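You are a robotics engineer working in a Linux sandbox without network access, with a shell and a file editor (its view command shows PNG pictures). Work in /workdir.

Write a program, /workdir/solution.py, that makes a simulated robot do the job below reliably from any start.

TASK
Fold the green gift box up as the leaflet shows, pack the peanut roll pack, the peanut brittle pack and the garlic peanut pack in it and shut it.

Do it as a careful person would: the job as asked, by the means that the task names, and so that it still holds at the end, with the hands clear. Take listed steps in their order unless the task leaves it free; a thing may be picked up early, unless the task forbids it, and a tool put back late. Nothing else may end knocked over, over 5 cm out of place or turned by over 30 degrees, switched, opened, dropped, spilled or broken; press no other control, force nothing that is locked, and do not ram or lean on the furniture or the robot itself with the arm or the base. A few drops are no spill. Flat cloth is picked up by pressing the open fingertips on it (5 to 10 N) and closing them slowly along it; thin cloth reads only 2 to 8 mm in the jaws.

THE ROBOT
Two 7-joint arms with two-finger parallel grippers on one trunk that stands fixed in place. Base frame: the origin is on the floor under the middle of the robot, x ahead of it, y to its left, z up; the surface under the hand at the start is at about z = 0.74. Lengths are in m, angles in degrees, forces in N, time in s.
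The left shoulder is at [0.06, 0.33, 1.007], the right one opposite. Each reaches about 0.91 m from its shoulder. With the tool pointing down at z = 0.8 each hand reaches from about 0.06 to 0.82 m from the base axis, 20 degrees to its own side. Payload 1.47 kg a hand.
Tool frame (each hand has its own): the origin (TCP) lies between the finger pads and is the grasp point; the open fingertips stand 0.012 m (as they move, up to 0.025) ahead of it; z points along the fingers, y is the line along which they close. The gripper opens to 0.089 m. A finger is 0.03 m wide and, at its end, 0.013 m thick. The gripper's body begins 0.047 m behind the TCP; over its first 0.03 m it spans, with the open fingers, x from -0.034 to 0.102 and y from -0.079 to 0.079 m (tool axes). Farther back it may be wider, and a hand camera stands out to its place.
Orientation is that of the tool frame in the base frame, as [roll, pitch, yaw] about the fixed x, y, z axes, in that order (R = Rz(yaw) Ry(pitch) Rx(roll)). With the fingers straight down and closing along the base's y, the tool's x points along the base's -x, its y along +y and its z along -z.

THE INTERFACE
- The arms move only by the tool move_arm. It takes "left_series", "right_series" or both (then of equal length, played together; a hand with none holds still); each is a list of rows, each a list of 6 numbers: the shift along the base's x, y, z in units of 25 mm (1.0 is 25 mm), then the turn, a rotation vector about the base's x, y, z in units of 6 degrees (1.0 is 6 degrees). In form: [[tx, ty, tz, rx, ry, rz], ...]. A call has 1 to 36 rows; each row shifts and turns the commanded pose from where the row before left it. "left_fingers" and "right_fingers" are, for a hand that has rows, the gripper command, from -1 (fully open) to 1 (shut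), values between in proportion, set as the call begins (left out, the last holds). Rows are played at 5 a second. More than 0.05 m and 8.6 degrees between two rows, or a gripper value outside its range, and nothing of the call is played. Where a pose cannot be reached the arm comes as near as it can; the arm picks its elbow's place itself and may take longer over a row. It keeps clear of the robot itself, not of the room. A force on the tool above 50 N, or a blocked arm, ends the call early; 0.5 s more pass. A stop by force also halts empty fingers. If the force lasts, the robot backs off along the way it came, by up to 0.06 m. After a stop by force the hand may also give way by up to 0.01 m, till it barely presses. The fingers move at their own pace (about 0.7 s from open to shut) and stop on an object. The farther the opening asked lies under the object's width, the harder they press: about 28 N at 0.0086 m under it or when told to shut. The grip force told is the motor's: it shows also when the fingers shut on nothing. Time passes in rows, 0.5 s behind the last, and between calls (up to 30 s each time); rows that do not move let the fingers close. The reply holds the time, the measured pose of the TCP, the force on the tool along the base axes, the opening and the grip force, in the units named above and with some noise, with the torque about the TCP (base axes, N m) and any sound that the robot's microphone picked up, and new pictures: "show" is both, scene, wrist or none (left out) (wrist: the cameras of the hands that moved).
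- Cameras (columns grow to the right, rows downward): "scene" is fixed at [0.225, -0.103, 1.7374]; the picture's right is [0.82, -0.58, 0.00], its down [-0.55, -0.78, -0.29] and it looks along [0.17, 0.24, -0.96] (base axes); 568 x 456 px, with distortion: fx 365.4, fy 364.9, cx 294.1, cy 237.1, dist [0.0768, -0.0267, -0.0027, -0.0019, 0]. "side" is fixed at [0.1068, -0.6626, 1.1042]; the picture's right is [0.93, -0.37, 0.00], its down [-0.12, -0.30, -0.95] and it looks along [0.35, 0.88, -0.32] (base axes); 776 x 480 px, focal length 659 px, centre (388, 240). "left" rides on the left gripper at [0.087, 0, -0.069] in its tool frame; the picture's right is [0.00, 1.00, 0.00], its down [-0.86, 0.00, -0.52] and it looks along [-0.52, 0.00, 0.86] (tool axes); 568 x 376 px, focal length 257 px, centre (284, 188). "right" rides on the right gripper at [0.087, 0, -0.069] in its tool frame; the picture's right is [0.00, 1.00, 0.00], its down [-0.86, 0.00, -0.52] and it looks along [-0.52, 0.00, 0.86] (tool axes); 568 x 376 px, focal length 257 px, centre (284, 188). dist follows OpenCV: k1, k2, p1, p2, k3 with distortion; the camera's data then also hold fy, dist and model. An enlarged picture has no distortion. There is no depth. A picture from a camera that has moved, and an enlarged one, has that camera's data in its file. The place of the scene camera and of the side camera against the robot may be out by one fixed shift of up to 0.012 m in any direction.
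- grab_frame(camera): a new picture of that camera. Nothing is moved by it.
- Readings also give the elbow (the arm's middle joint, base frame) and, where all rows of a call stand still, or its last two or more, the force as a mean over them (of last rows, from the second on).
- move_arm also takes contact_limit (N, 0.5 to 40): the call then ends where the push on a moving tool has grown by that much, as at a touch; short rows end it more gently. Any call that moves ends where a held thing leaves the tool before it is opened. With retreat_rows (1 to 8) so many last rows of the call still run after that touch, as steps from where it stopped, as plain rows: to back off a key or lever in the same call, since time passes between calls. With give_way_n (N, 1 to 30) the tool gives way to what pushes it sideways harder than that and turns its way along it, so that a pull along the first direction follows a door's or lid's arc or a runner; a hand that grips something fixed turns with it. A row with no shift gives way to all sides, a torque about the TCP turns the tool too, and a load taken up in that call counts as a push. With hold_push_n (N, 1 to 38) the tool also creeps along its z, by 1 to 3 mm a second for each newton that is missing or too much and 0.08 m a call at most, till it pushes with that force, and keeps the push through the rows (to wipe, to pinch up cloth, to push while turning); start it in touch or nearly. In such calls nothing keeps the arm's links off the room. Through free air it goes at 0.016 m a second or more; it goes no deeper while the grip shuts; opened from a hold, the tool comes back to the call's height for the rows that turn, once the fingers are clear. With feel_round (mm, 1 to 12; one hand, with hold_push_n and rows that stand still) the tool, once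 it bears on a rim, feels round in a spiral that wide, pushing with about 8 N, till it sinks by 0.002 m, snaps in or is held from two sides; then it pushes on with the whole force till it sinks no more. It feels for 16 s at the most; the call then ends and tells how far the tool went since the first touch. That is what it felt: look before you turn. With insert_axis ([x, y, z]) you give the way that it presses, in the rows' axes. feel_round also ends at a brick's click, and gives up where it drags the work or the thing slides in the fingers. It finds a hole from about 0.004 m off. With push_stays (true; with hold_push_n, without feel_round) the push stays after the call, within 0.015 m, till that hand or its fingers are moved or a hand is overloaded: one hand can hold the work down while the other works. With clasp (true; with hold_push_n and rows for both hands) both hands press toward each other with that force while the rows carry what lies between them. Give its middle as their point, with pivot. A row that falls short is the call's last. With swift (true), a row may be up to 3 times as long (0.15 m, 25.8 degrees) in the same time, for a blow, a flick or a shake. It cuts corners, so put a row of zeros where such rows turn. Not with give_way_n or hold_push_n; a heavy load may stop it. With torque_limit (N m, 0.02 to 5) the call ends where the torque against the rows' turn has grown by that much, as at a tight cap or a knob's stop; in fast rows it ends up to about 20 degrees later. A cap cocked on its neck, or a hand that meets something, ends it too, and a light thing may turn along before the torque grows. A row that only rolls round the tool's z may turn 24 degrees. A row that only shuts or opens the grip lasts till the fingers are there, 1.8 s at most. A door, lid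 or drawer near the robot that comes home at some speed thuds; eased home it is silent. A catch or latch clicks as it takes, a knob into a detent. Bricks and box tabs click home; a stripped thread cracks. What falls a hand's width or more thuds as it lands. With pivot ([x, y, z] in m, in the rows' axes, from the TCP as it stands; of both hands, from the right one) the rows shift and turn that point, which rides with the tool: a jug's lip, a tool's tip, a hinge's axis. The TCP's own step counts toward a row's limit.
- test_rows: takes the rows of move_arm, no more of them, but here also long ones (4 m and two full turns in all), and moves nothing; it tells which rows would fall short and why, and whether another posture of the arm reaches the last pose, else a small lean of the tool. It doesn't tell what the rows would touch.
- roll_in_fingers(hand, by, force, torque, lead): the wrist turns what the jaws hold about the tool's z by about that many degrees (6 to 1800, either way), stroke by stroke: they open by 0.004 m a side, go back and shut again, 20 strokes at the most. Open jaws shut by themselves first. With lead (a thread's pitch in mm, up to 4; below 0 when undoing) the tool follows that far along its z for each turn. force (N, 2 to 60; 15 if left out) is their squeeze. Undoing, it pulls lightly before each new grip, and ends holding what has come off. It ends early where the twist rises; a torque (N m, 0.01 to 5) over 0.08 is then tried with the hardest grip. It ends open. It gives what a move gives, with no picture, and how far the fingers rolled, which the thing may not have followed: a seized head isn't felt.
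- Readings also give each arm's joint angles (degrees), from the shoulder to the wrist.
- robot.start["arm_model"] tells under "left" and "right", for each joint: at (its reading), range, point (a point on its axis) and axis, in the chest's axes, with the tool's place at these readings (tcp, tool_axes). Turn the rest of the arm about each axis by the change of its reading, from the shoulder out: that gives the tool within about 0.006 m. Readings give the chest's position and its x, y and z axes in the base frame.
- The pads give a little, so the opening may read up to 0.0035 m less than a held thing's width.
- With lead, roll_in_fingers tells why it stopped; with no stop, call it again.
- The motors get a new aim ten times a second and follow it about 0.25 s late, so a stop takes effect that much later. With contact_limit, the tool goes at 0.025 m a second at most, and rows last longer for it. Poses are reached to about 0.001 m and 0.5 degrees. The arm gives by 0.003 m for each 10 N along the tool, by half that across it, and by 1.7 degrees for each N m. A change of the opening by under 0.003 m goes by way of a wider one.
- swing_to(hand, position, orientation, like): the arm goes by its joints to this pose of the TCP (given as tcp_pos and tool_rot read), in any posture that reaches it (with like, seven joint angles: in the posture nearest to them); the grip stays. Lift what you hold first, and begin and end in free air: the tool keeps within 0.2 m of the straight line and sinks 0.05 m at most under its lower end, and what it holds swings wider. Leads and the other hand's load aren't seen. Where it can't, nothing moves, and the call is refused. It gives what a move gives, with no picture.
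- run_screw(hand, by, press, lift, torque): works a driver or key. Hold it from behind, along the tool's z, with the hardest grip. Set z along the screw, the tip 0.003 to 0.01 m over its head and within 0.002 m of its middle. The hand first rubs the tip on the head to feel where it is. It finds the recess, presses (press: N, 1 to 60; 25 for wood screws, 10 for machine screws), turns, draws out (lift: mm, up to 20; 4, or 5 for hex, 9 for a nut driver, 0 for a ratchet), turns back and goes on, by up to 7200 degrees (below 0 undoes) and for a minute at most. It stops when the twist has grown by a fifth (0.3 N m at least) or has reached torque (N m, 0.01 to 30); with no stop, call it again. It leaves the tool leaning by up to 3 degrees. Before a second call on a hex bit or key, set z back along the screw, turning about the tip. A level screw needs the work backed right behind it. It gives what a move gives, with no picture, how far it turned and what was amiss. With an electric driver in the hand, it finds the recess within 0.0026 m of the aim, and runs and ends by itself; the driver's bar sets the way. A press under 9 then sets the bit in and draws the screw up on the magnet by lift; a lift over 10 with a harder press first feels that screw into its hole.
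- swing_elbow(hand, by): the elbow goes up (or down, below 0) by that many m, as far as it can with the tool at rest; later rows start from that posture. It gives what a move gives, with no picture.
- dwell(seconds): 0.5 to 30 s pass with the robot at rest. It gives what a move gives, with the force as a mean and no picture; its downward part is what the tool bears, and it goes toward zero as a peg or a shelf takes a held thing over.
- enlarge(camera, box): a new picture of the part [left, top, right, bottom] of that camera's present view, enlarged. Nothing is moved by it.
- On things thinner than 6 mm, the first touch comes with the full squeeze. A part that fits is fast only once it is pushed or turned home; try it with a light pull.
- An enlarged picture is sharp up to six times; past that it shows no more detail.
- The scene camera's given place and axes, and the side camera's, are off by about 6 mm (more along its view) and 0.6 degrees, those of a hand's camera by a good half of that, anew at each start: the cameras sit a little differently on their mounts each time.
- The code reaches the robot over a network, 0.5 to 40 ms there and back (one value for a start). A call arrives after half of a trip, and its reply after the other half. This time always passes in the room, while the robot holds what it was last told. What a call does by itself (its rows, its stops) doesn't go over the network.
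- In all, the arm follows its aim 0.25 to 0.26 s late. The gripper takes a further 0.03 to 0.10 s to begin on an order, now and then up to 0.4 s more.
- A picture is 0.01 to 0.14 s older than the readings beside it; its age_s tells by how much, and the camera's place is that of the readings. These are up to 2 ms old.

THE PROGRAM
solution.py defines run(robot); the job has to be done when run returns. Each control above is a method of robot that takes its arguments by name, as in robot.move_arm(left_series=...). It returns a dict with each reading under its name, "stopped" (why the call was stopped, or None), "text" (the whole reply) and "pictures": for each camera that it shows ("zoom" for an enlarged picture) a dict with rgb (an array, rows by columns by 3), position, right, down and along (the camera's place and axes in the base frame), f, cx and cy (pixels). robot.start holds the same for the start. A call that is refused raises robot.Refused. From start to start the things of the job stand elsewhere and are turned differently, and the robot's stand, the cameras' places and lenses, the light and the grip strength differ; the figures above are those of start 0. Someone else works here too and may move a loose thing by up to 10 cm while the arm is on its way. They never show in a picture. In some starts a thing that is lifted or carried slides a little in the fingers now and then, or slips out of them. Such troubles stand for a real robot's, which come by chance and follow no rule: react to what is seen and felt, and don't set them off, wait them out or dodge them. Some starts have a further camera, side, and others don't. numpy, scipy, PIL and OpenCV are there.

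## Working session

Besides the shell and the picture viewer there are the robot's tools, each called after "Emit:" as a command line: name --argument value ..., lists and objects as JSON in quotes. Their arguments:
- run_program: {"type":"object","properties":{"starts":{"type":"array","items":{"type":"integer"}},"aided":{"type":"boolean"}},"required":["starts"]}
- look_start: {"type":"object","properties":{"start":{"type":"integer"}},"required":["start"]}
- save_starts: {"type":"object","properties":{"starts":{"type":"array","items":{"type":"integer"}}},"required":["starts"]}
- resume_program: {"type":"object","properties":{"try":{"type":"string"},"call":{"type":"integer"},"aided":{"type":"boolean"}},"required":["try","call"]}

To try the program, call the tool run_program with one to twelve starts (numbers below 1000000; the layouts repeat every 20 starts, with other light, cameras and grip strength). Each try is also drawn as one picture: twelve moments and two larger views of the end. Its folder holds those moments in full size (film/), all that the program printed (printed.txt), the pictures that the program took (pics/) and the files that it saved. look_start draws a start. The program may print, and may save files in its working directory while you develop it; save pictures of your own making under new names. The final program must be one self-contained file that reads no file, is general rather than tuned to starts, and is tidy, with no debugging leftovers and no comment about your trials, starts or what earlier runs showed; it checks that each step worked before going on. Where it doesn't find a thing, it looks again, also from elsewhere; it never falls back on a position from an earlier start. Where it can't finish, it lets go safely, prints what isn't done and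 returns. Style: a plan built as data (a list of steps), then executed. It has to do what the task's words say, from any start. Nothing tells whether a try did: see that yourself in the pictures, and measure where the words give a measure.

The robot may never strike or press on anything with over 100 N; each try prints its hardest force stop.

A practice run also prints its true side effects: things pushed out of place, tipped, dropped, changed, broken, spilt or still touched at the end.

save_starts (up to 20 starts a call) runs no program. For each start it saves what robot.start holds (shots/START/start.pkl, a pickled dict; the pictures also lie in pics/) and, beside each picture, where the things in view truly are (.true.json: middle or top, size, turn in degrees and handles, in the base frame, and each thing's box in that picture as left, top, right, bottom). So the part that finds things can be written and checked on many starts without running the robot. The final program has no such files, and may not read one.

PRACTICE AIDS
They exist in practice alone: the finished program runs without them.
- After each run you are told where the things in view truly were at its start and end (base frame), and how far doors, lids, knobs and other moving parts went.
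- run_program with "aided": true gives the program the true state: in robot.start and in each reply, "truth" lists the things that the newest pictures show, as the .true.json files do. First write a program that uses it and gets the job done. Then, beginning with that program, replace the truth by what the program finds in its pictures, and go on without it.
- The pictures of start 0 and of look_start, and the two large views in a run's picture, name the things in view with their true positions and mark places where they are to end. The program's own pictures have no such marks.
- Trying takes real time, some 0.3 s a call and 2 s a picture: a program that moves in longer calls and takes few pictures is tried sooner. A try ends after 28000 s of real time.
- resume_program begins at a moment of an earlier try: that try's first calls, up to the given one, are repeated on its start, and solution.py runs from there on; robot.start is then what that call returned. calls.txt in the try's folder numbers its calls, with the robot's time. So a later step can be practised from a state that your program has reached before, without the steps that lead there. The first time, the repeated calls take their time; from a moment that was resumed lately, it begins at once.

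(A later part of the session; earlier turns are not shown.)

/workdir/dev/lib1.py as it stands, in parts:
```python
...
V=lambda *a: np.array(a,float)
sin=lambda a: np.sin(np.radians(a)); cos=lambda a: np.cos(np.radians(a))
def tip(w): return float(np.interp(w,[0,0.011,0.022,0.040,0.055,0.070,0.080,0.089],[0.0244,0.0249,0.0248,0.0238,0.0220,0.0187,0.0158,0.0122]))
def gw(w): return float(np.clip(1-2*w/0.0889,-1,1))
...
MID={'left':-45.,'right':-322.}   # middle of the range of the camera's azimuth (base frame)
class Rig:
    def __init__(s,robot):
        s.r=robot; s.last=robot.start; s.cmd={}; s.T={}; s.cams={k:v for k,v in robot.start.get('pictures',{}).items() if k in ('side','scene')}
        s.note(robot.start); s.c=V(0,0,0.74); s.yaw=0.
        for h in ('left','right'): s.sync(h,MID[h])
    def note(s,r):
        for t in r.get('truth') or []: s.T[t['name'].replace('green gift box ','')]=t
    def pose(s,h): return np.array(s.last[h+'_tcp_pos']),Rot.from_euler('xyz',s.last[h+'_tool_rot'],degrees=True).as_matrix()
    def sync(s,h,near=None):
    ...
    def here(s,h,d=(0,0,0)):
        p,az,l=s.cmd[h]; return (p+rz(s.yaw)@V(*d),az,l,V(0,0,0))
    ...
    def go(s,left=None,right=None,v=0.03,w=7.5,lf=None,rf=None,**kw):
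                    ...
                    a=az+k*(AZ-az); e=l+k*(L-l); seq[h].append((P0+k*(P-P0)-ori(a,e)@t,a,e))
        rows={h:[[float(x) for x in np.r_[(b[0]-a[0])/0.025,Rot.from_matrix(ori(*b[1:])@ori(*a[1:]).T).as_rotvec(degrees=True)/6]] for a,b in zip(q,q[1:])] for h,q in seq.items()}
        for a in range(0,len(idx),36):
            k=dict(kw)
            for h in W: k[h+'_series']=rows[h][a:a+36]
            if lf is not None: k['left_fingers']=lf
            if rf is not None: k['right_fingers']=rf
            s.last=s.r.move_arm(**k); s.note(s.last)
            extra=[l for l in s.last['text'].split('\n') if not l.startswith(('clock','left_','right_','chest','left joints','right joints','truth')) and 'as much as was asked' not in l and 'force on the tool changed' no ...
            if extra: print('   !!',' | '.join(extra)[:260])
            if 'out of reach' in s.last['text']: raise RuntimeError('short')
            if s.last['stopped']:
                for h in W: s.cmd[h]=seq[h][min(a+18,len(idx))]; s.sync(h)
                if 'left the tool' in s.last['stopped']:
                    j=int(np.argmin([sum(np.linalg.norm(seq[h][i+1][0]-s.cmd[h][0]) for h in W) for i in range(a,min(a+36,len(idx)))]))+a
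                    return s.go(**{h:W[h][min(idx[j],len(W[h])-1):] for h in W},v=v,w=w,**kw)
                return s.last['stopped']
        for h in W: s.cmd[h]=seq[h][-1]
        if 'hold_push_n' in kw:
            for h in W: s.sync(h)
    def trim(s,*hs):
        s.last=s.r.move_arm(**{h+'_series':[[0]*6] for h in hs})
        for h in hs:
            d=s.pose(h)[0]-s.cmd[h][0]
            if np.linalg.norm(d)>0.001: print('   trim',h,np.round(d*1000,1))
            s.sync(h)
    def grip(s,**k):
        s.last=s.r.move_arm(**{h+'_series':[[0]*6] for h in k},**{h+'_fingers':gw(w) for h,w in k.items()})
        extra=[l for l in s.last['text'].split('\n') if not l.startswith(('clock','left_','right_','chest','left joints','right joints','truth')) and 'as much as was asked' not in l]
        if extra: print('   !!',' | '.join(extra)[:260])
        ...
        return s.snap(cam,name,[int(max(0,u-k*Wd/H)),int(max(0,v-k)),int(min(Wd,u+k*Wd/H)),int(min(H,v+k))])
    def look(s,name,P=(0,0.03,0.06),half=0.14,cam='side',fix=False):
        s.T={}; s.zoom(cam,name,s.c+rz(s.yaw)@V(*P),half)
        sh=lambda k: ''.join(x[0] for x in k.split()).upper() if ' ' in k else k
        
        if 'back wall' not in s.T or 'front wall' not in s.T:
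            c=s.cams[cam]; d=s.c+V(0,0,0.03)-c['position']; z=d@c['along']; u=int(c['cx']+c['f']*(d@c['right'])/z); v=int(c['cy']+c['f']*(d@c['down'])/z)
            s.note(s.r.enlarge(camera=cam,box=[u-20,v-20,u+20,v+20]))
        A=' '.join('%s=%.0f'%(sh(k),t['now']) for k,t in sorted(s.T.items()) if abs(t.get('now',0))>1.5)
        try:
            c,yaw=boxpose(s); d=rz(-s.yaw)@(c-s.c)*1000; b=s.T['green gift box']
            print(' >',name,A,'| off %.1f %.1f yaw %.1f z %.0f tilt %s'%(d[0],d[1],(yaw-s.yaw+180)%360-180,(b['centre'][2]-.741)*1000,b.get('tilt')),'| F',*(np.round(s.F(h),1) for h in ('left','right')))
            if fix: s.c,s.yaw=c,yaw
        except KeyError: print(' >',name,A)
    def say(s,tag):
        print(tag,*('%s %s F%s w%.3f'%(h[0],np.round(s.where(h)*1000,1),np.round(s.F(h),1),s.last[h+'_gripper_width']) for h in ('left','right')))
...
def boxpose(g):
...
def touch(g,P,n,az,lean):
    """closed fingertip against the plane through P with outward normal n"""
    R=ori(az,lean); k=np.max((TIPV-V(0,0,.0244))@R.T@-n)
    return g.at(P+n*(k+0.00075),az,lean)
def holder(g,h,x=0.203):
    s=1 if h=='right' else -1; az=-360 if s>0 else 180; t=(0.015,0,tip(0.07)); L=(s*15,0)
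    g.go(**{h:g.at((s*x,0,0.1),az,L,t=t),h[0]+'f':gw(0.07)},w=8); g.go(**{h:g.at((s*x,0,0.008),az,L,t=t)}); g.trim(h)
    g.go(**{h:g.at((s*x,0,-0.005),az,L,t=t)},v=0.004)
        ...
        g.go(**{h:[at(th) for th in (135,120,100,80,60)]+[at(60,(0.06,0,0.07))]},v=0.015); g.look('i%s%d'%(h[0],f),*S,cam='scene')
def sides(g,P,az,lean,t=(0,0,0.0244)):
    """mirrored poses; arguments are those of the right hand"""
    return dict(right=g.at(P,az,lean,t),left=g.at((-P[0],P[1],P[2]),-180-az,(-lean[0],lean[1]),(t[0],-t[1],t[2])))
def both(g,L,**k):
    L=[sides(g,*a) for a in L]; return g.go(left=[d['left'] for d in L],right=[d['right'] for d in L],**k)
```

Emit:
resume_program --try "024_start5" --call 146 --aided true

```text
start 5: the program ran to its end; ended at 251 s after 30 calls; force stops 1, the hardest at 50 N; side effects: gb right front ear is still touched; picture: runs/025_start5/film.png
truly, at the start (base frame, m): green gift box middle [0.468, 0.118, 0.741], turned -73.0 degrees; peanut roll pack middle [0.457, -0.369, 0.754], turned -22.0 degrees; green gift box inside top [0.472, 0.119, 0.742], turned -73.0 degrees; peanut brittle pack middle [0.491, -0.294, 0.754], turned -25.0 degrees; garlic peanut pack middle [0.524, -0.219, 0.754], turned -28.0 degrees; green gift box front wall middle [0.39, 0.095, 0.741], turned to 0.0 degrees (shut 90.0, open 0.0); green gift box left outer wall middle [0.433, 0.235, 0.741], turned to -0.0 degrees (shut 90.0, open 0.0); green gift box back wall middle [0.547, 0.141, 0.741], turned to -0.0 degrees (shut 90.0, open 0.0); green gift box left front ear middle [0.358, 0.205, 0.741], turned to -0.0 degrees (shut 90.0, open 0.0); green gift box left wall top middle [0.424, 0.265, 0.741], turned to 0.0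 degrees (shut 90.0, open 0.0); green gift box left back ear middle [0.512, 0.251, 0.741], turned to 0.0 degrees (shut 90.0, open 0.0); green gift box right outer wall middle [0.503, 0.001, 0.741], turned to -0.0 degrees (shut 90.0, open 0.0); green gift box right front ear middle [0.423, -0.014, 0.741], turned to -0.0 degrees (shut 90.0, open 0.0); green gift box left inner wall middle [0.416, 0.294, 0.741], turned to 0.0 degrees (shut 90.0, open 0.0); snack tray middle [0.491, -0.294, 0.746], turned -24.0 degrees; green gift box right back ear middle [0.577, 0.031, 0.741], turned to 0.0 degrees (shut 90.0, open 0.0)
truly, at the end (base frame, m): green gift box middle [0.441, 0.128, 0.741], turned -89.0 degrees; peanut roll pack middle [0.457, -0.369, 0.754], turned -22.0 degrees; green gift box inside top [0.445, 0.128, 0.742], turned -89.0 degrees; peanut brittle pack middle [0.491, -0.294, 0.754], turned -25.0 degrees; garlic peanut pack middle [0.524, -0.219, 0.754], turned -28.0 degrees; green gift box right front ear middle [0.407, 0.033, 0.772], turned to 81.8 degrees (shut 90.0, open 0.0); green gift box left front ear middle [0.4, 0.23, 0.772], turned to 59.9 degrees (shut 90.0, open 0.0); green gift box right back ear middle [0.482, 0.03, 0.773], turned to 69.4 degrees (shut 90.0, open 0.0); green gift box left back ear middle [0.48, 0.232, 0.772], turned to 60.3 degrees (shut 90.0, open 0.0); green gift box right outer wall middle [0.444, 0.006, 0.741], turned to 0.0 degrees (shut 90.0, open 0.0); green gift box left outer wall middle [0.439, 0.25, 0.741], turned to 0.0 degrees (shut 90.0, open 0.0); green gift box right wall top middle [0.444, -0.024, 0.741], turned to 0.0 degrees (shut 90.0, open 0.0); green gift box left wall top middle [0.438, 0.281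, 0.741], turned to 0.0 degrees (shut 90.0, open 0.0); green gift box front wall middle [0.382, 0.127, 0.769], turned to 77.8 degrees (shut 90.0, open 0.0); green gift box back wall middle [0.502, 0.129, 0.769], turned to 74.9 degrees (shut 90.0, open 0.0); green gift box right inner wall middle [0.445, -0.055, 0.741], turned to 0.0 degrees (shut 90.0, open 0.0)
truly, parts that move: green gift box front wall turns from 90 (shut) to 0 (open) degrees: 0 at the start, 0 to 92 on the way, 77.8 at the end; green gift box left outer wall turns from 90 (shut) to 0 (open) degrees: -0 at the start, -0 to -0 on the way, 0 at the end; green gift box back wall turns from 90 (shut) to 0 (open) degrees: -0 at the start, -0 to 85.7 on the way, 74.9 at the end; green gift box left front ear turns from 90 (shut) to 0 (open) degrees: -0 at the start, -0 to 77.3 on the way, 59.9 at the end; green gift box left wall top turns from 90 (shut) to 0 (open) degrees: 0 at the start, -0.5 to 0.1 on the way, 0 at the end; green gift box left back ear turns from 90 (shut) to 0 (open) degrees: 0 at the start, 0 to 74.9 on the way, 60.3 at the end; green gift box right outer wall turns from 90 (shut) to 0 (open) degrees: -0 at the start, -0 to -0 on the way, 0 at the end; green gift box right front ear turns from 90 (shut) to 0 (open) degrees: -0 at the start, -4.4 to 147.3 on the way, 81.8 at the end
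   !! stops so far: 1, the hardest at 50 N
   !! stops so far: 1, the hardest at 50 N
   !! stops so far: 1, the hardest at 50 N
 > a_ramp LBE=62 LFE=60 RBE=74 RFE=76 | off -1.6 2.8 yaw -1.9 z 0 tilt 0 | F [ 0.1 -0.   0. ] [ 1.  -0.2  0. ]
   !! stops so far: 1, the hardest at 50 N
 > b_60 LBE=62 LFE=60 RBE=74 RFE=76 | off -1.6 2.8 yaw -1.9 z 0 tilt 0 | F [ 0.   0.2 -0.2] [-0.  -0.1  0.6]
   !! stops so far: 1, the hardest at 50 N
 > c_105 FW=79 LBE=62 LFE=60 RBE=74 RFE=76 | off -1.5 2.7 yaw -1.8 z 0 tilt 0 | F [-0.4 -0.3  0.3] [-0.4  0.   0.3]
   !! stops so far: 1, the hardest at 50 N
 > d_flat FW=79 LBE=62 LFE=60 RBE=74 RFE=76 | off -1.6 2.8 yaw -1.9 z 0 tilt 0 | F [-0.2  0.2 -0.1] [-0.3 -0.1  0.2]
   !! stops so far: 1, the hardest at 50 N
 > e_down BW=76 FW=79 LBE=62 LFE=60 RBE=73 RFE=78 | off -3.0 4.6 yaw -1.4 z 0 tilt 0 | F [-0.1  0.2  0.2] [ 0.4  0.2 -1. ]
e l [-76.6   2.2  28.9] F[-0.1  0.2  0.2] w0.045 r [76.7 -0.1 29.3] F[ 0.4  0.2 -1. ] w0.045
   !! stops so far: 1, the hardest at 50 N
 > f_low BW=76 FW=78 LBE=62 LFE=60 RBE=72 RFE=80 | off -3.7 6.1 yaw -0.5 z 0 tilt 0 | F [ 0.9 -0.1  1.1] [-0.3  0.   0.7]
f l [-73.7   1.3  12.8] F[ 0.9 -0.1  1.1] w0.045 r [73.9 -0.2 13.9] F[-0.3  0.   0.7] w0.045
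   !! stops so far: 1, the hardest at 50 N
 > g_30 BW=76 FW=78 LBE=62 LFE=60 RBE=71 RFE=80 | off -4.1 6.1 yaw -0.6 z 0 tilt 0 | F [ 1.1 -0.1  1. ] [0.1 1.2 0.1]
g l [-79.5   1.6  14.4] F[ 1.1 -0.1  1. ] w0.030 r [80.6 -0.3 13.9] F[0.1 1.2 0.1] w0.030
   !! stops so far: 1, the hardest at 50 N
 > g_15 FW=78 LBE=62 LFE=60 RBE=70 RFE=81 | off -4.6 6.2 yaw -0.8 z 0 tilt 0 | F [-0.1 -0.1 -0.1] [ 0.3 -0.5  0. ]
g l [-87.6   1.   14.7] F[-0.1 -0.1 -0.1] w0.015 r [87.5 -0.7 15.5] F[ 0.3 -0.5  0. ] w0.015
   !! stops so far: 1, the hardest at 50 N
 > g_00 FW=78 LBE=62 LFE=60 RBE=70 RFE=89 | off -0.4 2.5 yaw 1.4 z 0 tilt 0 | F [0.3 0.1 0.4] [-1.1  0.2  2.2]
g l [-92.7   1.5  14.2] F[0.3 0.1 0.4] w0.000 r [91.7 -0.3 15.2] F[-1.1  0.2  2.2] w0.002
   !! stops so far: 1, the hardest at 50 N
 > h_open BW=75 FW=78 LBE=60 LFE=60 RBE=69 RFE=82 | off -3.3 1.8 yaw 0.8 z 0 tilt 0 | F [ 0.7 -0.1  0. ] [-0.3 -0.3  1.2]
```

```bash
cd /workdir; head -20 runs/025_start5/printed.txt | cut -c1-400; tail -32 runs/025_start5/calls.txt | cut -c1-250 | head -12; tail -15 runs/024_start5/printed.txt | cut -c1-300; tail -8 runs/024_start5/calls.txt | cut -c1-200
```

```text
   !! stops so far: 1, the hardest at 50 N
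   !! stops so far: 1, the hardest at 50 N
   !! stops so far: 1, the hardest at 50 N
 > a_ramp LBE=62 LFE=60 RBE=74 RFE=76 | off -1.6 2.8 yaw -1.9 z 0 tilt 0 | F [ 0.1 -0.   0. ] [ 1.  -0.2  0. ]
   !! stops so far: 1, the hardest at 50 N
 > b_60 LBE=62 LFE=60 RBE=74 RFE=76 | off -1.6 2.8 yaw -1.9 z 0 tilt 0 | F [ 0.   0.2 -0.2] [-0.  -0.1  0.6]
   !! stops so far: 1, the hardest at 50 N
 > c_105 FW=79 LBE=62 LFE=60 RBE=74 RFE=76 | off -1.5 2.7 yaw -1.8 z 0 tilt 0 | F [-0.4 -0.3  0.3] [-0.4  0.   0.3]
   !! stops so far: 1, the hardest at 50 N
 > d_flat FW=79 LBE=62 LFE=60 RBE=74 RFE=76 | off -1.6 2.8 yaw -1.9 z 0 tilt 0 | F [-0.2  0.2 -0.1] [-0.3 -0.1  0.2]
   !! stops so far: 1, the hardest at 50 N
 > e_down BW=76 FW=79 LBE=62 LFE=60 RBE=73 RFE=78 | off -3.0 4.6 yaw -1.4 z 0 tilt 0 | F [-0.1  0.2  0.2] [ 0.4  0.2 -1. ]
e l [-76.6   2.2  28.9] F[-0.1  0.2  0.2] w0.045 r [76.7 -0.1 29.3] F[ 0.4  0.2 -1. ] w0.045
   !! stops so far: 1, the hardest at 50 N
 > f_low BW=76 FW=78 LBE=62 LFE=60 RBE=72 RFE=80 | off -3.7 6.1 yaw -0.5 z 0 tilt 0 | F [ 0.9 -0.1  1.1] [-0.3  0.   0.7]
f l [-73.7   1.3  12.8] F[ 0.9 -0.1  1.1] w0.045 r [73.9 -0.2 13.9] F[-0.3  0.   0.7] w0.045
   !! stops so far: 1, the hardest at 50 N
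 > g_30 BW=76 FW=78 LBE=62 LFE=60 RBE=71 RFE=80 | off -4.1 6.1 yaw -0.6 z 0 tilt 0 | F [ 1.1 -0.1  1. ] [0.1 1.2 0.1]
g l [-79.5   1.6  14.4] F[ 1.1 -0.1  1. ] w0.030 r [80.6 -0.3 13.9] F[0.1 1.2 0.1] w0.030
   !! stops so far: 1, the hardest at 50 N
145 223.0 s enlarge
146 223.3 s enlarge
147 227.1 s move_arm
148 227.8 s move_arm
149 228.7 s move_arm
150 230.2 s move_arm
151 230.2 s grab_frame
152 230.3 s enlarge
153 230.7 s enlarge
154 234.1 s move_arm
155 234.1 s enlarge
156 234.5 s enlarge
   trim left [-0.3 -0.4 -1. ]
   trim right [-3.  -0.9 -4.8]
 > hr1_150 BW=69 FW=75 LBE=75 LFE=77 RBE=144 RFE=-4 | off -0.8 0.3 yaw -0.1 z 0 tilt 0 | F [-0.5  0.  10.9] [-0.1 -0.1 -0.2]
 > ir1 BW=69 FW=75 LBE=75 LFE=77 RBE=74 | off -0.8 0.3 yaw -0.3 z 0 tilt 0 | F [-1.5 -1.8 10.5] [0.  1.1 0.1]
   trim right [-1.1 -0.4 -0.8]
 > hr-1_150 BW=69 FW=76 LBE=75 LFE=77 RBE=74 RFE=148 | off -0.8 0.7 yaw 0.0 z 0 tilt 0 | F [-0.1 -0.1 10. ] [ 0.9  0.3 -0.6]
 > ir-1 BW=69 FW=74 LBE=75 LFE=77 RFE=76 | off -0.8 0.7 yaw 0.0 z 0 tilt 0 | F [-0.8 -1.   9.7] [-0.2  0.   0.5]
 > j BW=85 FW=80 LBE=75 LFE=77 RBE=74 RFE=76 | off -0.8 1.2 yaw 0.2 z 0 tilt 0 | F [ 0.1 -1.8 11. ] [0.1 0.3 0.6]
 > k LBE=75 RBE=74 RFE=76 | off -1.2 0.6 yaw 0.0 z 0 tilt 0 | F [0.3 0.6 0.1] [ 0.6 -0.4 -0.1]
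[0.439  0.1254 0.74  ] -90.0
   trim right [ 1.7 -0.6 -1.1]
clasp l [-225.9    0.8    0.7] F[-6.8  0.2  1.1] w0.000 r [225.2  -0.    0.5] F[ 6.7 -1.4  3.5] w0.000
 > l_30 LBE=75 LFE=77 LIW=15 LWT=14 RBE=74 RFE=76 RIW=15 RWT=13 | off 0.0 1.0 yaw 0.0 z 0 tilt 0 | F [-6.6 -0.7  3. ] [ 7.5 -1.   1.9]
 > l_60 LBE=75 LFE=77 LIW=54 LWT=10 RBE=74 RFE=76 RIW=53 RWT=10 | off -0.6 1.0 yaw 0.0 z 0 tilt 0 | F [-2.4  1.   2.7] [ 2.1 -0.   3.4]
 > l_rest LBE=75 LFE=77 LIW=24 RBE=74 RFE=76 RIW=24 | off 0.4 0.6 yaw 0.2 z 0 tilt 0 | F [ 0.5  0.5 -0.2] [-0.5  0.3  0.2]
139 219.2 s enlarge
140 219.6 s enlarge
141 221.7 s move_arm
142 221.7 s enlarge
143 222.0 s enlarge
144 224.4 s move_arm
145 224.4 s enlarge
146 224.7 s enlarge
```

View /workdir/runs/025_start5/film.png

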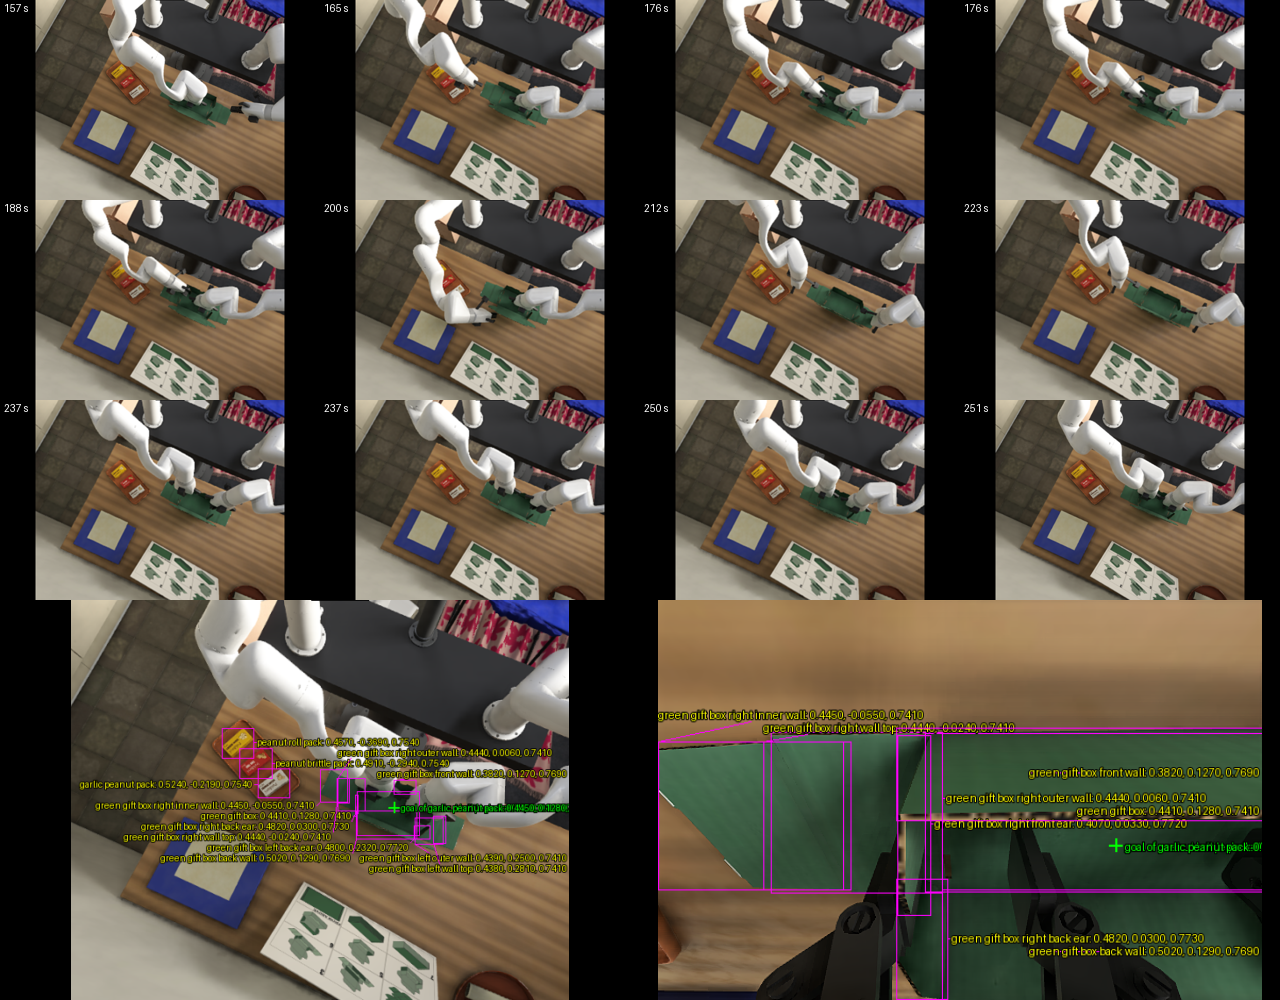

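```bash
cd /workdir; diff <(head -146 runs/025_start5/calls.txt) runs/024_start5/calls.txt | head -30; ls runs/025_start5 runs/025_start5/film; grep -n "left the tool" runs/02[0-4]*/printed.txt | cut -c1-200
```

```text
107c107
< 107 164.7 s move_arm
---
> 107 164.8 s move_arm
112c112
< 112 171.4 s move_arm
---
> 112 171.5 s move_arm
118,146c118,146
< 118 181.7 s move_arm
< 119 182.4 s move_arm
< 120 183.5 s move_arm
< 121 187.7 s move_arm
< 122 187.7 s enlarge
< 123 191.2 s move_arm
< 124 191.2 s enlarge
< 125 193.8 s move_arm
< 126 195.1 s move_arm
< 127 199.6 s move_arm
< 128 201.1 s move_arm
< 129 201.1 s enlarge
< 130 204.8 s move_arm
< 131 205.8 s move_arm
< 132 207.9 s move_arm
< 133 207.9 s enlarge
< 134 208.1 s enlarge
< 135 211.6 s move_arm
< 136 212.8 s move_arm
< 137 215.4 s move_arm
< 138 217.9 s move_arm
runs/025_start5:
a_ramp.json
a_ramp.png
b_60.json
b_60.png
c_105.json
c_105.png
calls.txt
d_flat.json
d_flat.png
e_down.json
e_down.png
f_low.json
f_low.png
film
film.png
g_00.json
g_00.png
g_15.json
g_15.png
g_30.json
g_30.png
h_open.json
h_open.png
pics
printed.txt
solution.py

runs/025_start5/film:
00_157s.png
01_165s.png
02_176s.png
03_176s.png
04_188s.png
05_200s.png
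06_212s.png
07_223s.png
08_237s.png
09_237s.png
10_250s.png
11_251s.png
runs/023_start5/printed.txt:2:   !! stopped in row 1 (right hand): the held thing left the tool; the commanded pose is now the measured one
runs/024_start5/printed.txt:1:   !! stopped in row 3 (right hand): the held thing left the tool; the commanded pose is now the measured one
```

```bash
cd /workdir
python3 - <<'E'
s=open('dev/lib1.py').read()
s=s[:s.index('def holder(')]
s=s.replace("s.r=robot; s.last","s.r=Count(robot); s.last")
s=s.replace("class Rig:","""class Count:
    def __init__(s,r): s._r=r; s.n=0; s.start=r.start
    def __getattr__(s,k):
        f=getattr(s._r,k)
        def call(**kw):
            s.n+=1; return f(**kw)
        return call
class Rig:""")
s=s.replace("and 'as much as was asked' not in l","and 'as much as was asked' not in l and 'stops so far' not in l and 'left the tool' not in l")
s=s.replace("                return s.last['stopped']\n","                if 'contact_limit' not in kw: raise RuntimeError(s.last['stopped'])\n                return s.last['stopped']\n")
s=s.replace("            if np.linalg.norm(d)>0.001: print('   trim',h,np.round(d*1000,1))\n","")
s=s.replace("def look(s,name,P=(0,0.03,0.06),half=0.14,cam='side',fix=False):","def look(s,name,P=(0,0.03,0.06),half=0.14,cam='scene',fix=False):")
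s+='''def sides(g,P,az,lean,t=(0,0,0.0244)):
    """mirrored poses; arguments are those of the right hand"""
    return dict(right=g.at(P,az,lean,t),left=g.at((-P[0],P[1],P[2]),-180-az,(-lean[0],lean[1]),(t[0],-t[1],t[2])))
def both(g,L,**k):
    L=[sides(g,*a) for a in L]; return g.go(left=[d['left'] for d in L],right=[d['right'] for d in L],**k)
'''
open('dev/lib2.py','w').write(s)
E
cat > dev/steps.py <<'E'
E=(0.015,0,0.0244); N=(-0.015,0,0.0244)
def park(g,fix=True,name='park'):
    both(g,[((0.27,0,0.16),-90,(0,0))],w=8,lf=1,rf=1); g.trim('left','right'); g.look(name,half=0.2,fix=fix)
def carry(g):
    g.c,g.yaw=boxpose(g)
    S=lambda x,z,a=-2: ((x,0,z),-180,(a,0),E)
    both(g,[S(0.222,0.1),S(0.222,0.01)],lf=1,rf=1); g.trim('left','right'); both(g,[S(0.222,-0.0005),S(0.2085,-0.0005)],v=0.003)
    c0,y0=g.c,g.yaw; L=[];R=[]
    for t in np.linspace(0,1,9)[1:]:
        g.c=c0+t*(V(0.44,0.12,0.74)-c0); g.yaw=y0+t*(-90-y0); d=sides(g,*S(0.2085,-0.0005)); L.append(d['left']); R.append(d['right'])
    g.go(left=L,right=R,v=0.008); both(g,[S(0.222,0.002),S(0.222,0.15,0)]); park(g,name='carry')
def Fr(g,y,z,a): return g.at((0.03,y,z),-90,(0,-a),N)
def Bk(g,y,z,a): return g.at((0.03,y,z),-90,(0,a),E)
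def front(g):
    F=lambda *a: Fr(g,*a); B=lambda *a: Bk(g,*a)
    g.go(left=[g.at((-0.15,0.2,0.15),-90),B(0.277,0.1,-2),B(0.277,0.01,-2)],right=[g.at((0.15,-0.1,0.15),-90),F(-0.12,0.1,-2),F(-0.12,0.01,-2)]); g.trim('left','right')
    g.go(left=[B(0.277,-0.001,-2),B(0.2605,-0.001,-2)],right=[F(-0.12,-0.001,-2),F(-0.104,-0.001,-2)],v=0.003)
    edge=lambda th,r: F(-0.0535-r*cos(th),r*sin(th)-0.001,-2)
    g.go(right=[edge(th,0.0505) for th in (5,10,20,30)],v=0.004)
    g.go(right=[edge(th,0.052) for th in (40,50,60)],left=B(0.263,-0.001,-2),v=0.004)
    g.go(right=[edge(45,0.056),edge(30,0.06),edge(20,0.065)],left=B(0.2665,-0.001,-2),v=0.006)
    arc=lambda th,a,r=0.045: F(-0.0535-r*cos(th)-0.001*sin(th),r*sin(th)-0.001*cos(th),a)
    g.go(right=[F(-0.115,0.014,20)]+[arc(th,min(20,max(0,30-(th-60)/2))) for th in (30,45,60,75,90,105,120,135)],v=0.008)
    g.go(right=[arc(th,0) for th in (145,158)],v=0.004)
    g.go(right=[arc(th,min(20,max(0,30-(th-60)/2))) for th in (135,120,105,90,75,65)],v=0.008)
    g.go(right=[F(-0.075,0.03,0),F(-0.075,0.01,-2)],left=B(0.277,0.01,-2)); g.trim('left','right'); g.look('front',half=0.2,fix=True)
def back(g):
    F=lambda *a: Fr(g,*a); B=lambda *a: Bk(g,*a)
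    g.go(left=[B(0.277,-0.001,-2),B(0.2605,-0.001,-2)],right=[F(-0.068,-0.001,-2),F(-0.051,-0.001,-2)],v=0.003)
    edge=lambda th,r: B(0.215+r*cos(th),r*sin(th)-0.001,-2)
    g.go(left=[edge(th,0.0455) for th in (5,10,20,30)],v=0.004)
    g.go(left=[edge(th,0.046) for th in (45,60,75,90,105,120,135)],right=F(-0.0545,-0.001,-2),v=0.005)
    g.go(left=[edge(120,0.044),edge(105,0.043),edge(90,0.043),edge(75,0.043),edge(60,0.045),edge(50,0.05)],right=F(-0.0545,0.0005,0),v=0.008)
    H=lambda th,a=0,r=0.1615,dy=0,dz=0: g.at((-0.045,0.0535+r*cos(th)+dy,0.001+r*sin(th)+dz),0,(0,-a),(0,0,0.0364))
    g.go(left=[B(0.255,0.08,0),H(0,dz=0.06)],lf=-1); g.trim('left'); g.go(left=H(0))
    g.grip(left=0)
    g.go(right=[F(-0.07,0.002,0),F(-0.07,0.1,0)]); holder(g,'right')
    g.go(left=[H(th,max(0,th-117),0.162) for th in (10,20,30,45,60,75,90,105,120,130,142)],v=0.012)
    g.go(left=[H(th,max(0,th-117)) for th in (130,120,105,90,78)],v=0.015)
    g.grip(left=0.07); g.go(left=g.here('left',(0,0,0.07))); g.look('back1',half=0.2,fix=True)
    Y=lambda r,th,a=0: touch(g,V(-0.04,0.0535+r*cos(th),0.001+r*sin(th)),V(0,sin(th),-cos(th)),90,(-12,a))
    g.go(left=[g.at((-0.05,0.1,0.25),45),g.at((-0.04,0.2,0.24),90,(-12,0)),g.at((-0.04,0.19,0.17),90,(-12,0))],lf=1); g.trim('left')
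    g.go(left=[Y(0.19,th) for th in (65,80,95,110,122)]+[Y(0.14,125),Y(0.09,128),Y(0.047,130)],v=0.015)
    g.go(left=[Y(0.047,th) for th in (140,150,158)],v=0.005)
    g.go(left=[Y(0.047,145),Y(0.047,130),Y(0.09,128),Y(0.14,125)]+[Y(0.19,th) for th in (122,110,95,80,68)]+[g.at((-0.2,0.17,0.2),90,(-12,0))],v=0.02)
    unhold(g,'right'); park(g,name='back')
def holder(g,h,x=0.203):
    s=1 if h=='right' else -1; az=-360 if s>0 else 180; t=(0.015,0,tip(0.07)); L=(s*15,0)
    g.go(**{h:[g.at((s*x,0,0.1),az,L,t=t),g.at((s*x,0,0.008),az,L,t=t)],h[0]+'f':gw(0.07)},w=8); g.trim(h)
    g.go(**{h:g.at((s*x,0,-0.005),az,L,t=t)},v=0.004)
def unhold(g,h):
    g.go(**{h:g.here(h,(0,0,0.012))},v=0.004); g.trim(h); g.go(**{h:g.here(h,(0,0,0.11))})
def baseholder(g,h):
    s=1 if h=='right' else -1; t=(0,0,tip(0.06))
    g.go(**{h:[g.at((s*0.035,0.0,0.12),-90,t=t),g.at((s*0.035,0.005,0.012),-90,t=t)],h[0]+'f':gw(0.06)},w=8); g.trim(h)
    g.go(**{h:g.at((s*0.035,0.005,-0.004),-90,t=t)},v=0.004)
def ear(g,h,f,wall=80,r=0.037):
    s=1 if h=='right' else -1
    a=V(0,f*cos(wall),sin(wall)); n=V(0,-f*sin(wall),cos(wall)); X=V(s,0,0); O=V(s*0.091,f*0.0535,0.001)+0.008*a
    def at(th,d=(0,0,0)):
        u=cos(th)*X+sin(th)*n; m=sin(th)*X-cos(th)*n
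        P=O+r*u; P[2]=0.0105+0.002*sin(th)
        return touch(g,P+V(s*d[0],f*d[1],d[2]),m,-90,(s*45,f*np.interp(th,[30,100,130],[15,0,-10 if f>0 else 0])))
    return at
def ears(g,h):
    s=1 if h=='right' else -1; o='left' if s>0 else 'right'
    baseholder(g,o)
    for f in (1,-1):
        at=ear(g,h,f)
        g.go(**{h:[at(0,(0.08,0.02,0.09)),at(0,(0.06,0.02,0.01))]}); g.trim(h); g.go(**{h:[at(0,(0.0,0.02,0.002))]})
        g.go(**{h:[at(th) for th in (0,15,30,45,60,80,100,115,130,140,150)]},v=0.01)
        g.go(**{h:[at(th) for th in (135,120,100,80,60)]+[at(60,(0.06,0,0.07))]},v=0.015)
    if s>0:
        g.go(right=[g.at((0.13,-0.1,0.1),-90,(20,-20)),g.at((0.06,-0.1,0.045),-90,(30,-20))]); g.go(right=touch(g,V(0.06,-0.052,0.04),V(0,-1,0),-90,(30,-20)),v=0.01)
        g.go(right=[g.at((0.06,-0.1,0.045),-90,(30,-20)),g.at((0.2,-0.08,0.12),-90,(45,0)),g.at((0.2,0.12,0.1),-90,(45,15)),g.at((0.075,0.12,0.04),-90,(45,25))]); g.go(right=touch(g,V(0.075,0.056,0.035),V(0,1,0),-90,(45,25)),v=0.01)
        g.go(right=[g.at((0.075,0.12,0.04),-90,(45,25)),g.at((0.22,0.12,0.1),-90,(30,15))])
    unhold(g,o); park(g,name='ears_'+h)
def earsL(g): ears(g,'left')
def earsR(g): ears(g,'right')
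def prebend(g):
    both(g,[((0.224,0,0.1),-180,(-2,0),E),((0.224,0,0.01),-180,(-2,0),E)]); g.trim('left','right')
    both(g,[((0.224,0,-0.001),-180,(-2,0),E),((0.207,0,-0.001),-180,(-2,0),E)],v=0.003)
    edge=lambda th,r: ((0.1527+r*cos(th),0,r*sin(th)-0.001),-180,(-2,0),E)
    both(g,[edge(th,0.055) for th in (5,10,20,30)]+[edge(th,0.056) for th in (45,60)],v=0.004)
    both(g,[edge(45,0.059),edge(30,0.063),edge(20,0.072)],v=0.006); g.trim('left','right'); g.look('prebend',half=0.2,fix=True)
def play(robot,steps,c=None,yaw=None,n0=0):
    g=Rig(robot); g.r.n=n0
    if c is not None: g.c,g.yaw=V(*c,0.74),yaw
    for f in steps:
        f(g); print('== %s done, call %d, c=(%.4f,%.4f),yaw=%.2f'%(f.__name__,g.r.n,g.c[0],g.c[1],g.yaw))
E
cat > dev/g1.py <<'E'
def roll(g):
    K=(0,0.013,0.02); S=((0.09,0,0.05),0.08,'side')
    both(g,[((0.225,0,0.06),-180,(0,0),K),((0.225,0,0.06),-90,(30,0),K)]); g.trim('left','right')
    both(g,[((0.218,0,0.0165),-90,(30,0),K)]); both(g,[((0.19,0,0.018),-90,(30,0),K)],v=0.006); g.look('a_ramp',*S)
    arc=lambda a,l: ((0.0933+0.095*cos(a),0,0.001+0.095*sin(a)),-90,(l,-10*min(1,a/70)),K)
    both(g,[arc(a,30) for a in (20,30,45,60)],v=0.008); g.look('b_60',*S)
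    both(g,[arc(75,25),arc(90,15),arc(105,10)],v=0.008); g.look('c_105',*S)
    w=0.045; T=(0,w/2+0.004,tip(w))
    def I(x,z,l=5): return ((x,0,z),-90,(l,-10),T)
    both(g,[I(0.068,0.088),I(0.06,0.075),I(0.055,0.062)],v=0.005,lf=gw(w),rf=gw(w)); g.look('d_flat',*S)
    both(g,[I(0.052,0.045,3),I(0.05,0.03,0)],v=0.005); g.look('e_down',*S); g.say('e')
    both(g,[I(0.047,0.014,0)],v=0.005); g.look('f_low',*S); g.say('f')
    for w in (0.03,0.015,0.0):
        both(g,[((0.0948,0,0.014),-90,(0,-10),(0,-max(w,0.006)/2,tip(w)))]*2,v=0.003,lf=gw(w),rf=gw(w)); g.look('g_%02d'%(w*1000),*S); g.say('g')
    both(g,[((0.0948,0,0.014),-90,(0,-10),(0,-0.02,tip(0.04)))]*2,v=0.01,lf=gw(0.04),rf=gw(0.04)); g.look('h_open',*S)
def run(robot): play(robot,[carry,front,back,earsL,earsR,prebend,roll])
E
cat > dev/b.sh <<'E'
#!/bin/bash
cd /workdir; cat dev/lib2.py dev/steps.py dev/$1.py > solution.py; python3 -c "import solution"
E
chmod +x dev/b.sh; dev/b.sh g1
```

```text
(no output)
```

Emit:
run_program --starts '[5]' --aided true

```text
start 5: the program crashed; ended at 22 s after 10 calls; force stops 0; side effects: none; picture: runs/026_start5/film.png
truly, at the start (base frame, m): green gift box middle [0.468, 0.118, 0.741], turned -73.0 degrees; peanut roll pack middle [0.457, -0.369, 0.754], turned -22.0 degrees; green gift box inside top [0.472, 0.119, 0.742], turned -73.0 degrees; peanut brittle pack middle [0.491, -0.294, 0.754], turned -25.0 degrees; garlic peanut pack middle [0.524, -0.219, 0.754], turned -28.0 degrees; green gift box front wall middle [0.39, 0.095, 0.741], turned to 0.0 degrees (shut 90.0, open 0.0); green gift box left outer wall middle [0.433, 0.235, 0.741], turned to -0.0 degrees (shut 90.0, open 0.0); green gift box back wall middle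 [0.547, 0.141, 0.741], turned to -0.0 degrees (shut 90.0, open 0.0); green gift box left front ear middle [0.358, 0.205, 0.741], turned to -0.0 degrees (shut 90.0, open 0.0); green gift box left wall top middle [0.424, 0.265, 0.741], turned to 0.0 degrees (shut 90.0, open 0.0); green gift box left back ear middle [0.512, 0.251, 0.741], turned to 0.0 degrees (shut 90.0, open 0.0); green gift box right outer wall middle [0.503, 0.001, 0.741], turned to -0.0 degrees (shut 90.0, open 0.0); green gift box right front ear middle [0.423, -0.014, 0.741], turned to -0.0 degrees (shut 90.0, open 0.0); green gift box left inner wall middle [0.416, 0.294, 0.741], turned to 0.0 degrees (shut 90.0, open 0.0); snack tray middle [0.491, -0.294, 0.746], turned -24.0 degrees; green gift box right back ear middle [0.577, 0.031, 0.741], turned to 0.0 degrees (shut 90.0, open 0.0)
truly, at the end (base frame, m): green gift box middle [0.44, 0.12, 0.741], turned -90.0 degrees; peanut roll pack middle [0.457, -0.369, 0.754], turned -22.0 degrees; green gift box inside top [0.444, 0.12, 0.742], turned -90.0 degrees; peanut brittle pack middle [0.491, -0.294, 0.754], turned -25.0 degrees; garlic peanut pack middle [0.524, -0.219, 0.754], turned -28.0 degrees; green gift box tuck flap middle [0.68, 0.12, 0.741], turned to -0.0 degrees (shut 90.0, open 0.0); green gift box front wall middle [0.358, 0.121, 0.741], turned to 0.0 degrees (shut 90.0, open 0.0); green gift box right front ear middle [0.359, 0.006, 0.741], turned to 0.0 degrees (shut 90.0, open 0.0); gift box leaflet middle [0.859, 0.185, 0.873], turned -95.0 degrees; green gift box lid middle [0.603, 0.12, 0.741], turned to 0.0 degrees (shut 90.0, open 0.0); green gift box right lid wing middle [0.604, 0.014, 0.741], turned to 0.0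 degrees (shut 90.0, open 0.0); green gift box left front ear middle [0.36, 0.235, 0.741], turned to 0.0 degrees (shut 90.0, open 0.0); green gift box right outer wall middle [0.44, -0.002, 0.741], turned to -0.0 degrees (shut 90.0, open 0.0); green gift box left lid wing middle [0.604, 0.226, 0.741], turned to 0.0 degrees (shut 90.0, open 0.0); green gift box right wall top middle [0.439, -0.032, 0.741], turned to 0.0 degrees (shut 90.0, open 0.0); green gift box left outer wall middle [0.44, 0.242, 0.741], turned to -0.0 degrees (shut 90.0, open 0.0)
truly, parts that move: green gift box front wall turns from 90 (shut) to 0 (open) degrees: 0 at the start, 0 to 0 on the way, 0 at the end; green gift box left outer wall turns from 90 (shut) to 0 (open) degrees: -0 at the start, -0 to -0 on the way, -0 at the end; green gift box back wall turns from 90 (shut) to 0 (open) degrees: -0 at the start, -0 to -0 on the way, -0 at the end; green gift box left front ear turns from 90 (shut) to 0 (open) degrees: -0 at the start, -0 to -0 on the way, 0 at the end; green gift box left wall top turns from 90 (shut) to 0 (open) degrees: 0 at the start, 0 to 0 on the way, 0 at the end; green gift box left back ear turns from 90 (shut) to 0 (open) degrees: 0 at the start, 0 to 0 on the way, 0 at the end; green gift box right outer wall turns from 90 (shut) to 0 (open) degrees: -0 at the start, -0 to 0.1 on the way, -0 at the end; green gift box right front ear turns from 90 (shut) to 0 (open) degrees: -0 at the start, -0 to -0 on the way, 0 at the end
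 > carry  | off -0.3 -0.3 yaw -0.1 z 0 tilt 0 | F [0.6 0.3 0.6] [-0.  -0.2  0. ]
== carry done, call 9, c=(0.4397,0.1203),yaw=-90.11
   !! left hand out of reach, approached as far as the arm can: row 15 (row 15: joint 1 at its end (1 is at the shoulder); short by 0.006 m and 0.0 degrees)
Traceback (most recent call last):
  File "solution.py", line 238, in run
    def run(robot): play(robot,[carry,front,back,earsL,earsR,prebend,roll])
                    ~~~~^^^^^^^^^^^^^^^^^^^^^^^^^^^^^^^^^^^^^^^^^^^^^^^^^^^
  File "solution.py", line 222, in play
    f(g); print('== %s done, call %d, c=(%.4f,%.4f),yaw=%.2f'%(f.__name__,g.r.n,g.c[0],g.c[1],g.yaw))
    ~^^^
  File "solution.py", line 148, in front
    g.go(left=[g.at((-0.15,0.2,0.15),-90),B(0.277,0.1,-2),B(0.277,0.01,-2)],right=[g.at((0.15,-0.1,0.15),-90),F(-0.12,0.1,-2),F(-0.12,0.01,-2)]); g.trim('left','right')
    ~~~~^^^^^^^^^^^^^^^^^^^^^^^^^^^^^^^^^^^^^^^^^^^^^^^^^^^^^^^^^^^^^^^^^^^^^^^^^^^^^^^^^^^^^^^^^^^^^^^^^^^^^^^^^^^^^^^^^^^^^^^^^^^^^^^^^^^^^^^^
  File "solution.py", line 63, in go
    if 'out of reach' in s.last['text']: raise RuntimeError('short')
                                         ^^^^^^^^^^^^^^^^^^^^^^^^^^^
RuntimeError: short
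```

```bash
cd /workdir; python3 - <<'E'
import pickle,numpy as np
s=pickle.load(open('shots/5/start.pkl','rb'))
for h in ('left','right'):
    m=s['arm_model'][h]
    print(h,{k:v for k,v in m.items() if k!='joints'})
    for j in m['joints']: print('  ',j)
for i in range(20):
    s=pickle.load(open('shots/%d/start.pkl'%i,'rb'))
    print(i,s['left_joint angles'],s['right_joint angles'],s['chest position'])
E
```

```text
left {'at': [42.67, -10.66, -14.72, 115.57, -2.79, 74.78, -151.08], 'range': [[-175.0, 175.0], [-116.0, 118.0], [-175.0, 175.0], [-3.0, 181.0], [-175.0, 175.0], [-95.0, 178.0], [-175.0, 175.0]], 'point': [[0.06, 0.33, 0.0], [0.06, 0.33, 0.0], [0.0201, 0.3667, 0.2879], [0.0659, 0.3427, 0.2973], [0.3748, 0.1764, 0.282], [0.3748, 0.1764, 0.282], [0.4413, 0.1396, 0.185]], 'axis': [[0.0, 0.0, -1.0], [0.6777, 0.7353, 0.0], [0.136, -0.1254, -0.9827], [0.4718, 0.8804, -0.047], [-0.8445, 0.4666, 0.2627], [0.4836, 0.8753, 0.0], [0.0002, -0.0001, 1.0]], 'slides': [False, False, False, False, False, False, False], 'tcp': [0.4412, 0.1397, 0.0352], 'tool_axes': [[-1.0, 0.0001, 0.0002], [0.0001, 1.0, 0.0001], [-0.0002, 0.0001, -1.0]]}Traceback (most recent call last):
  File "<stdin>", line 6, in <module>
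KeyError: 'joints'
```

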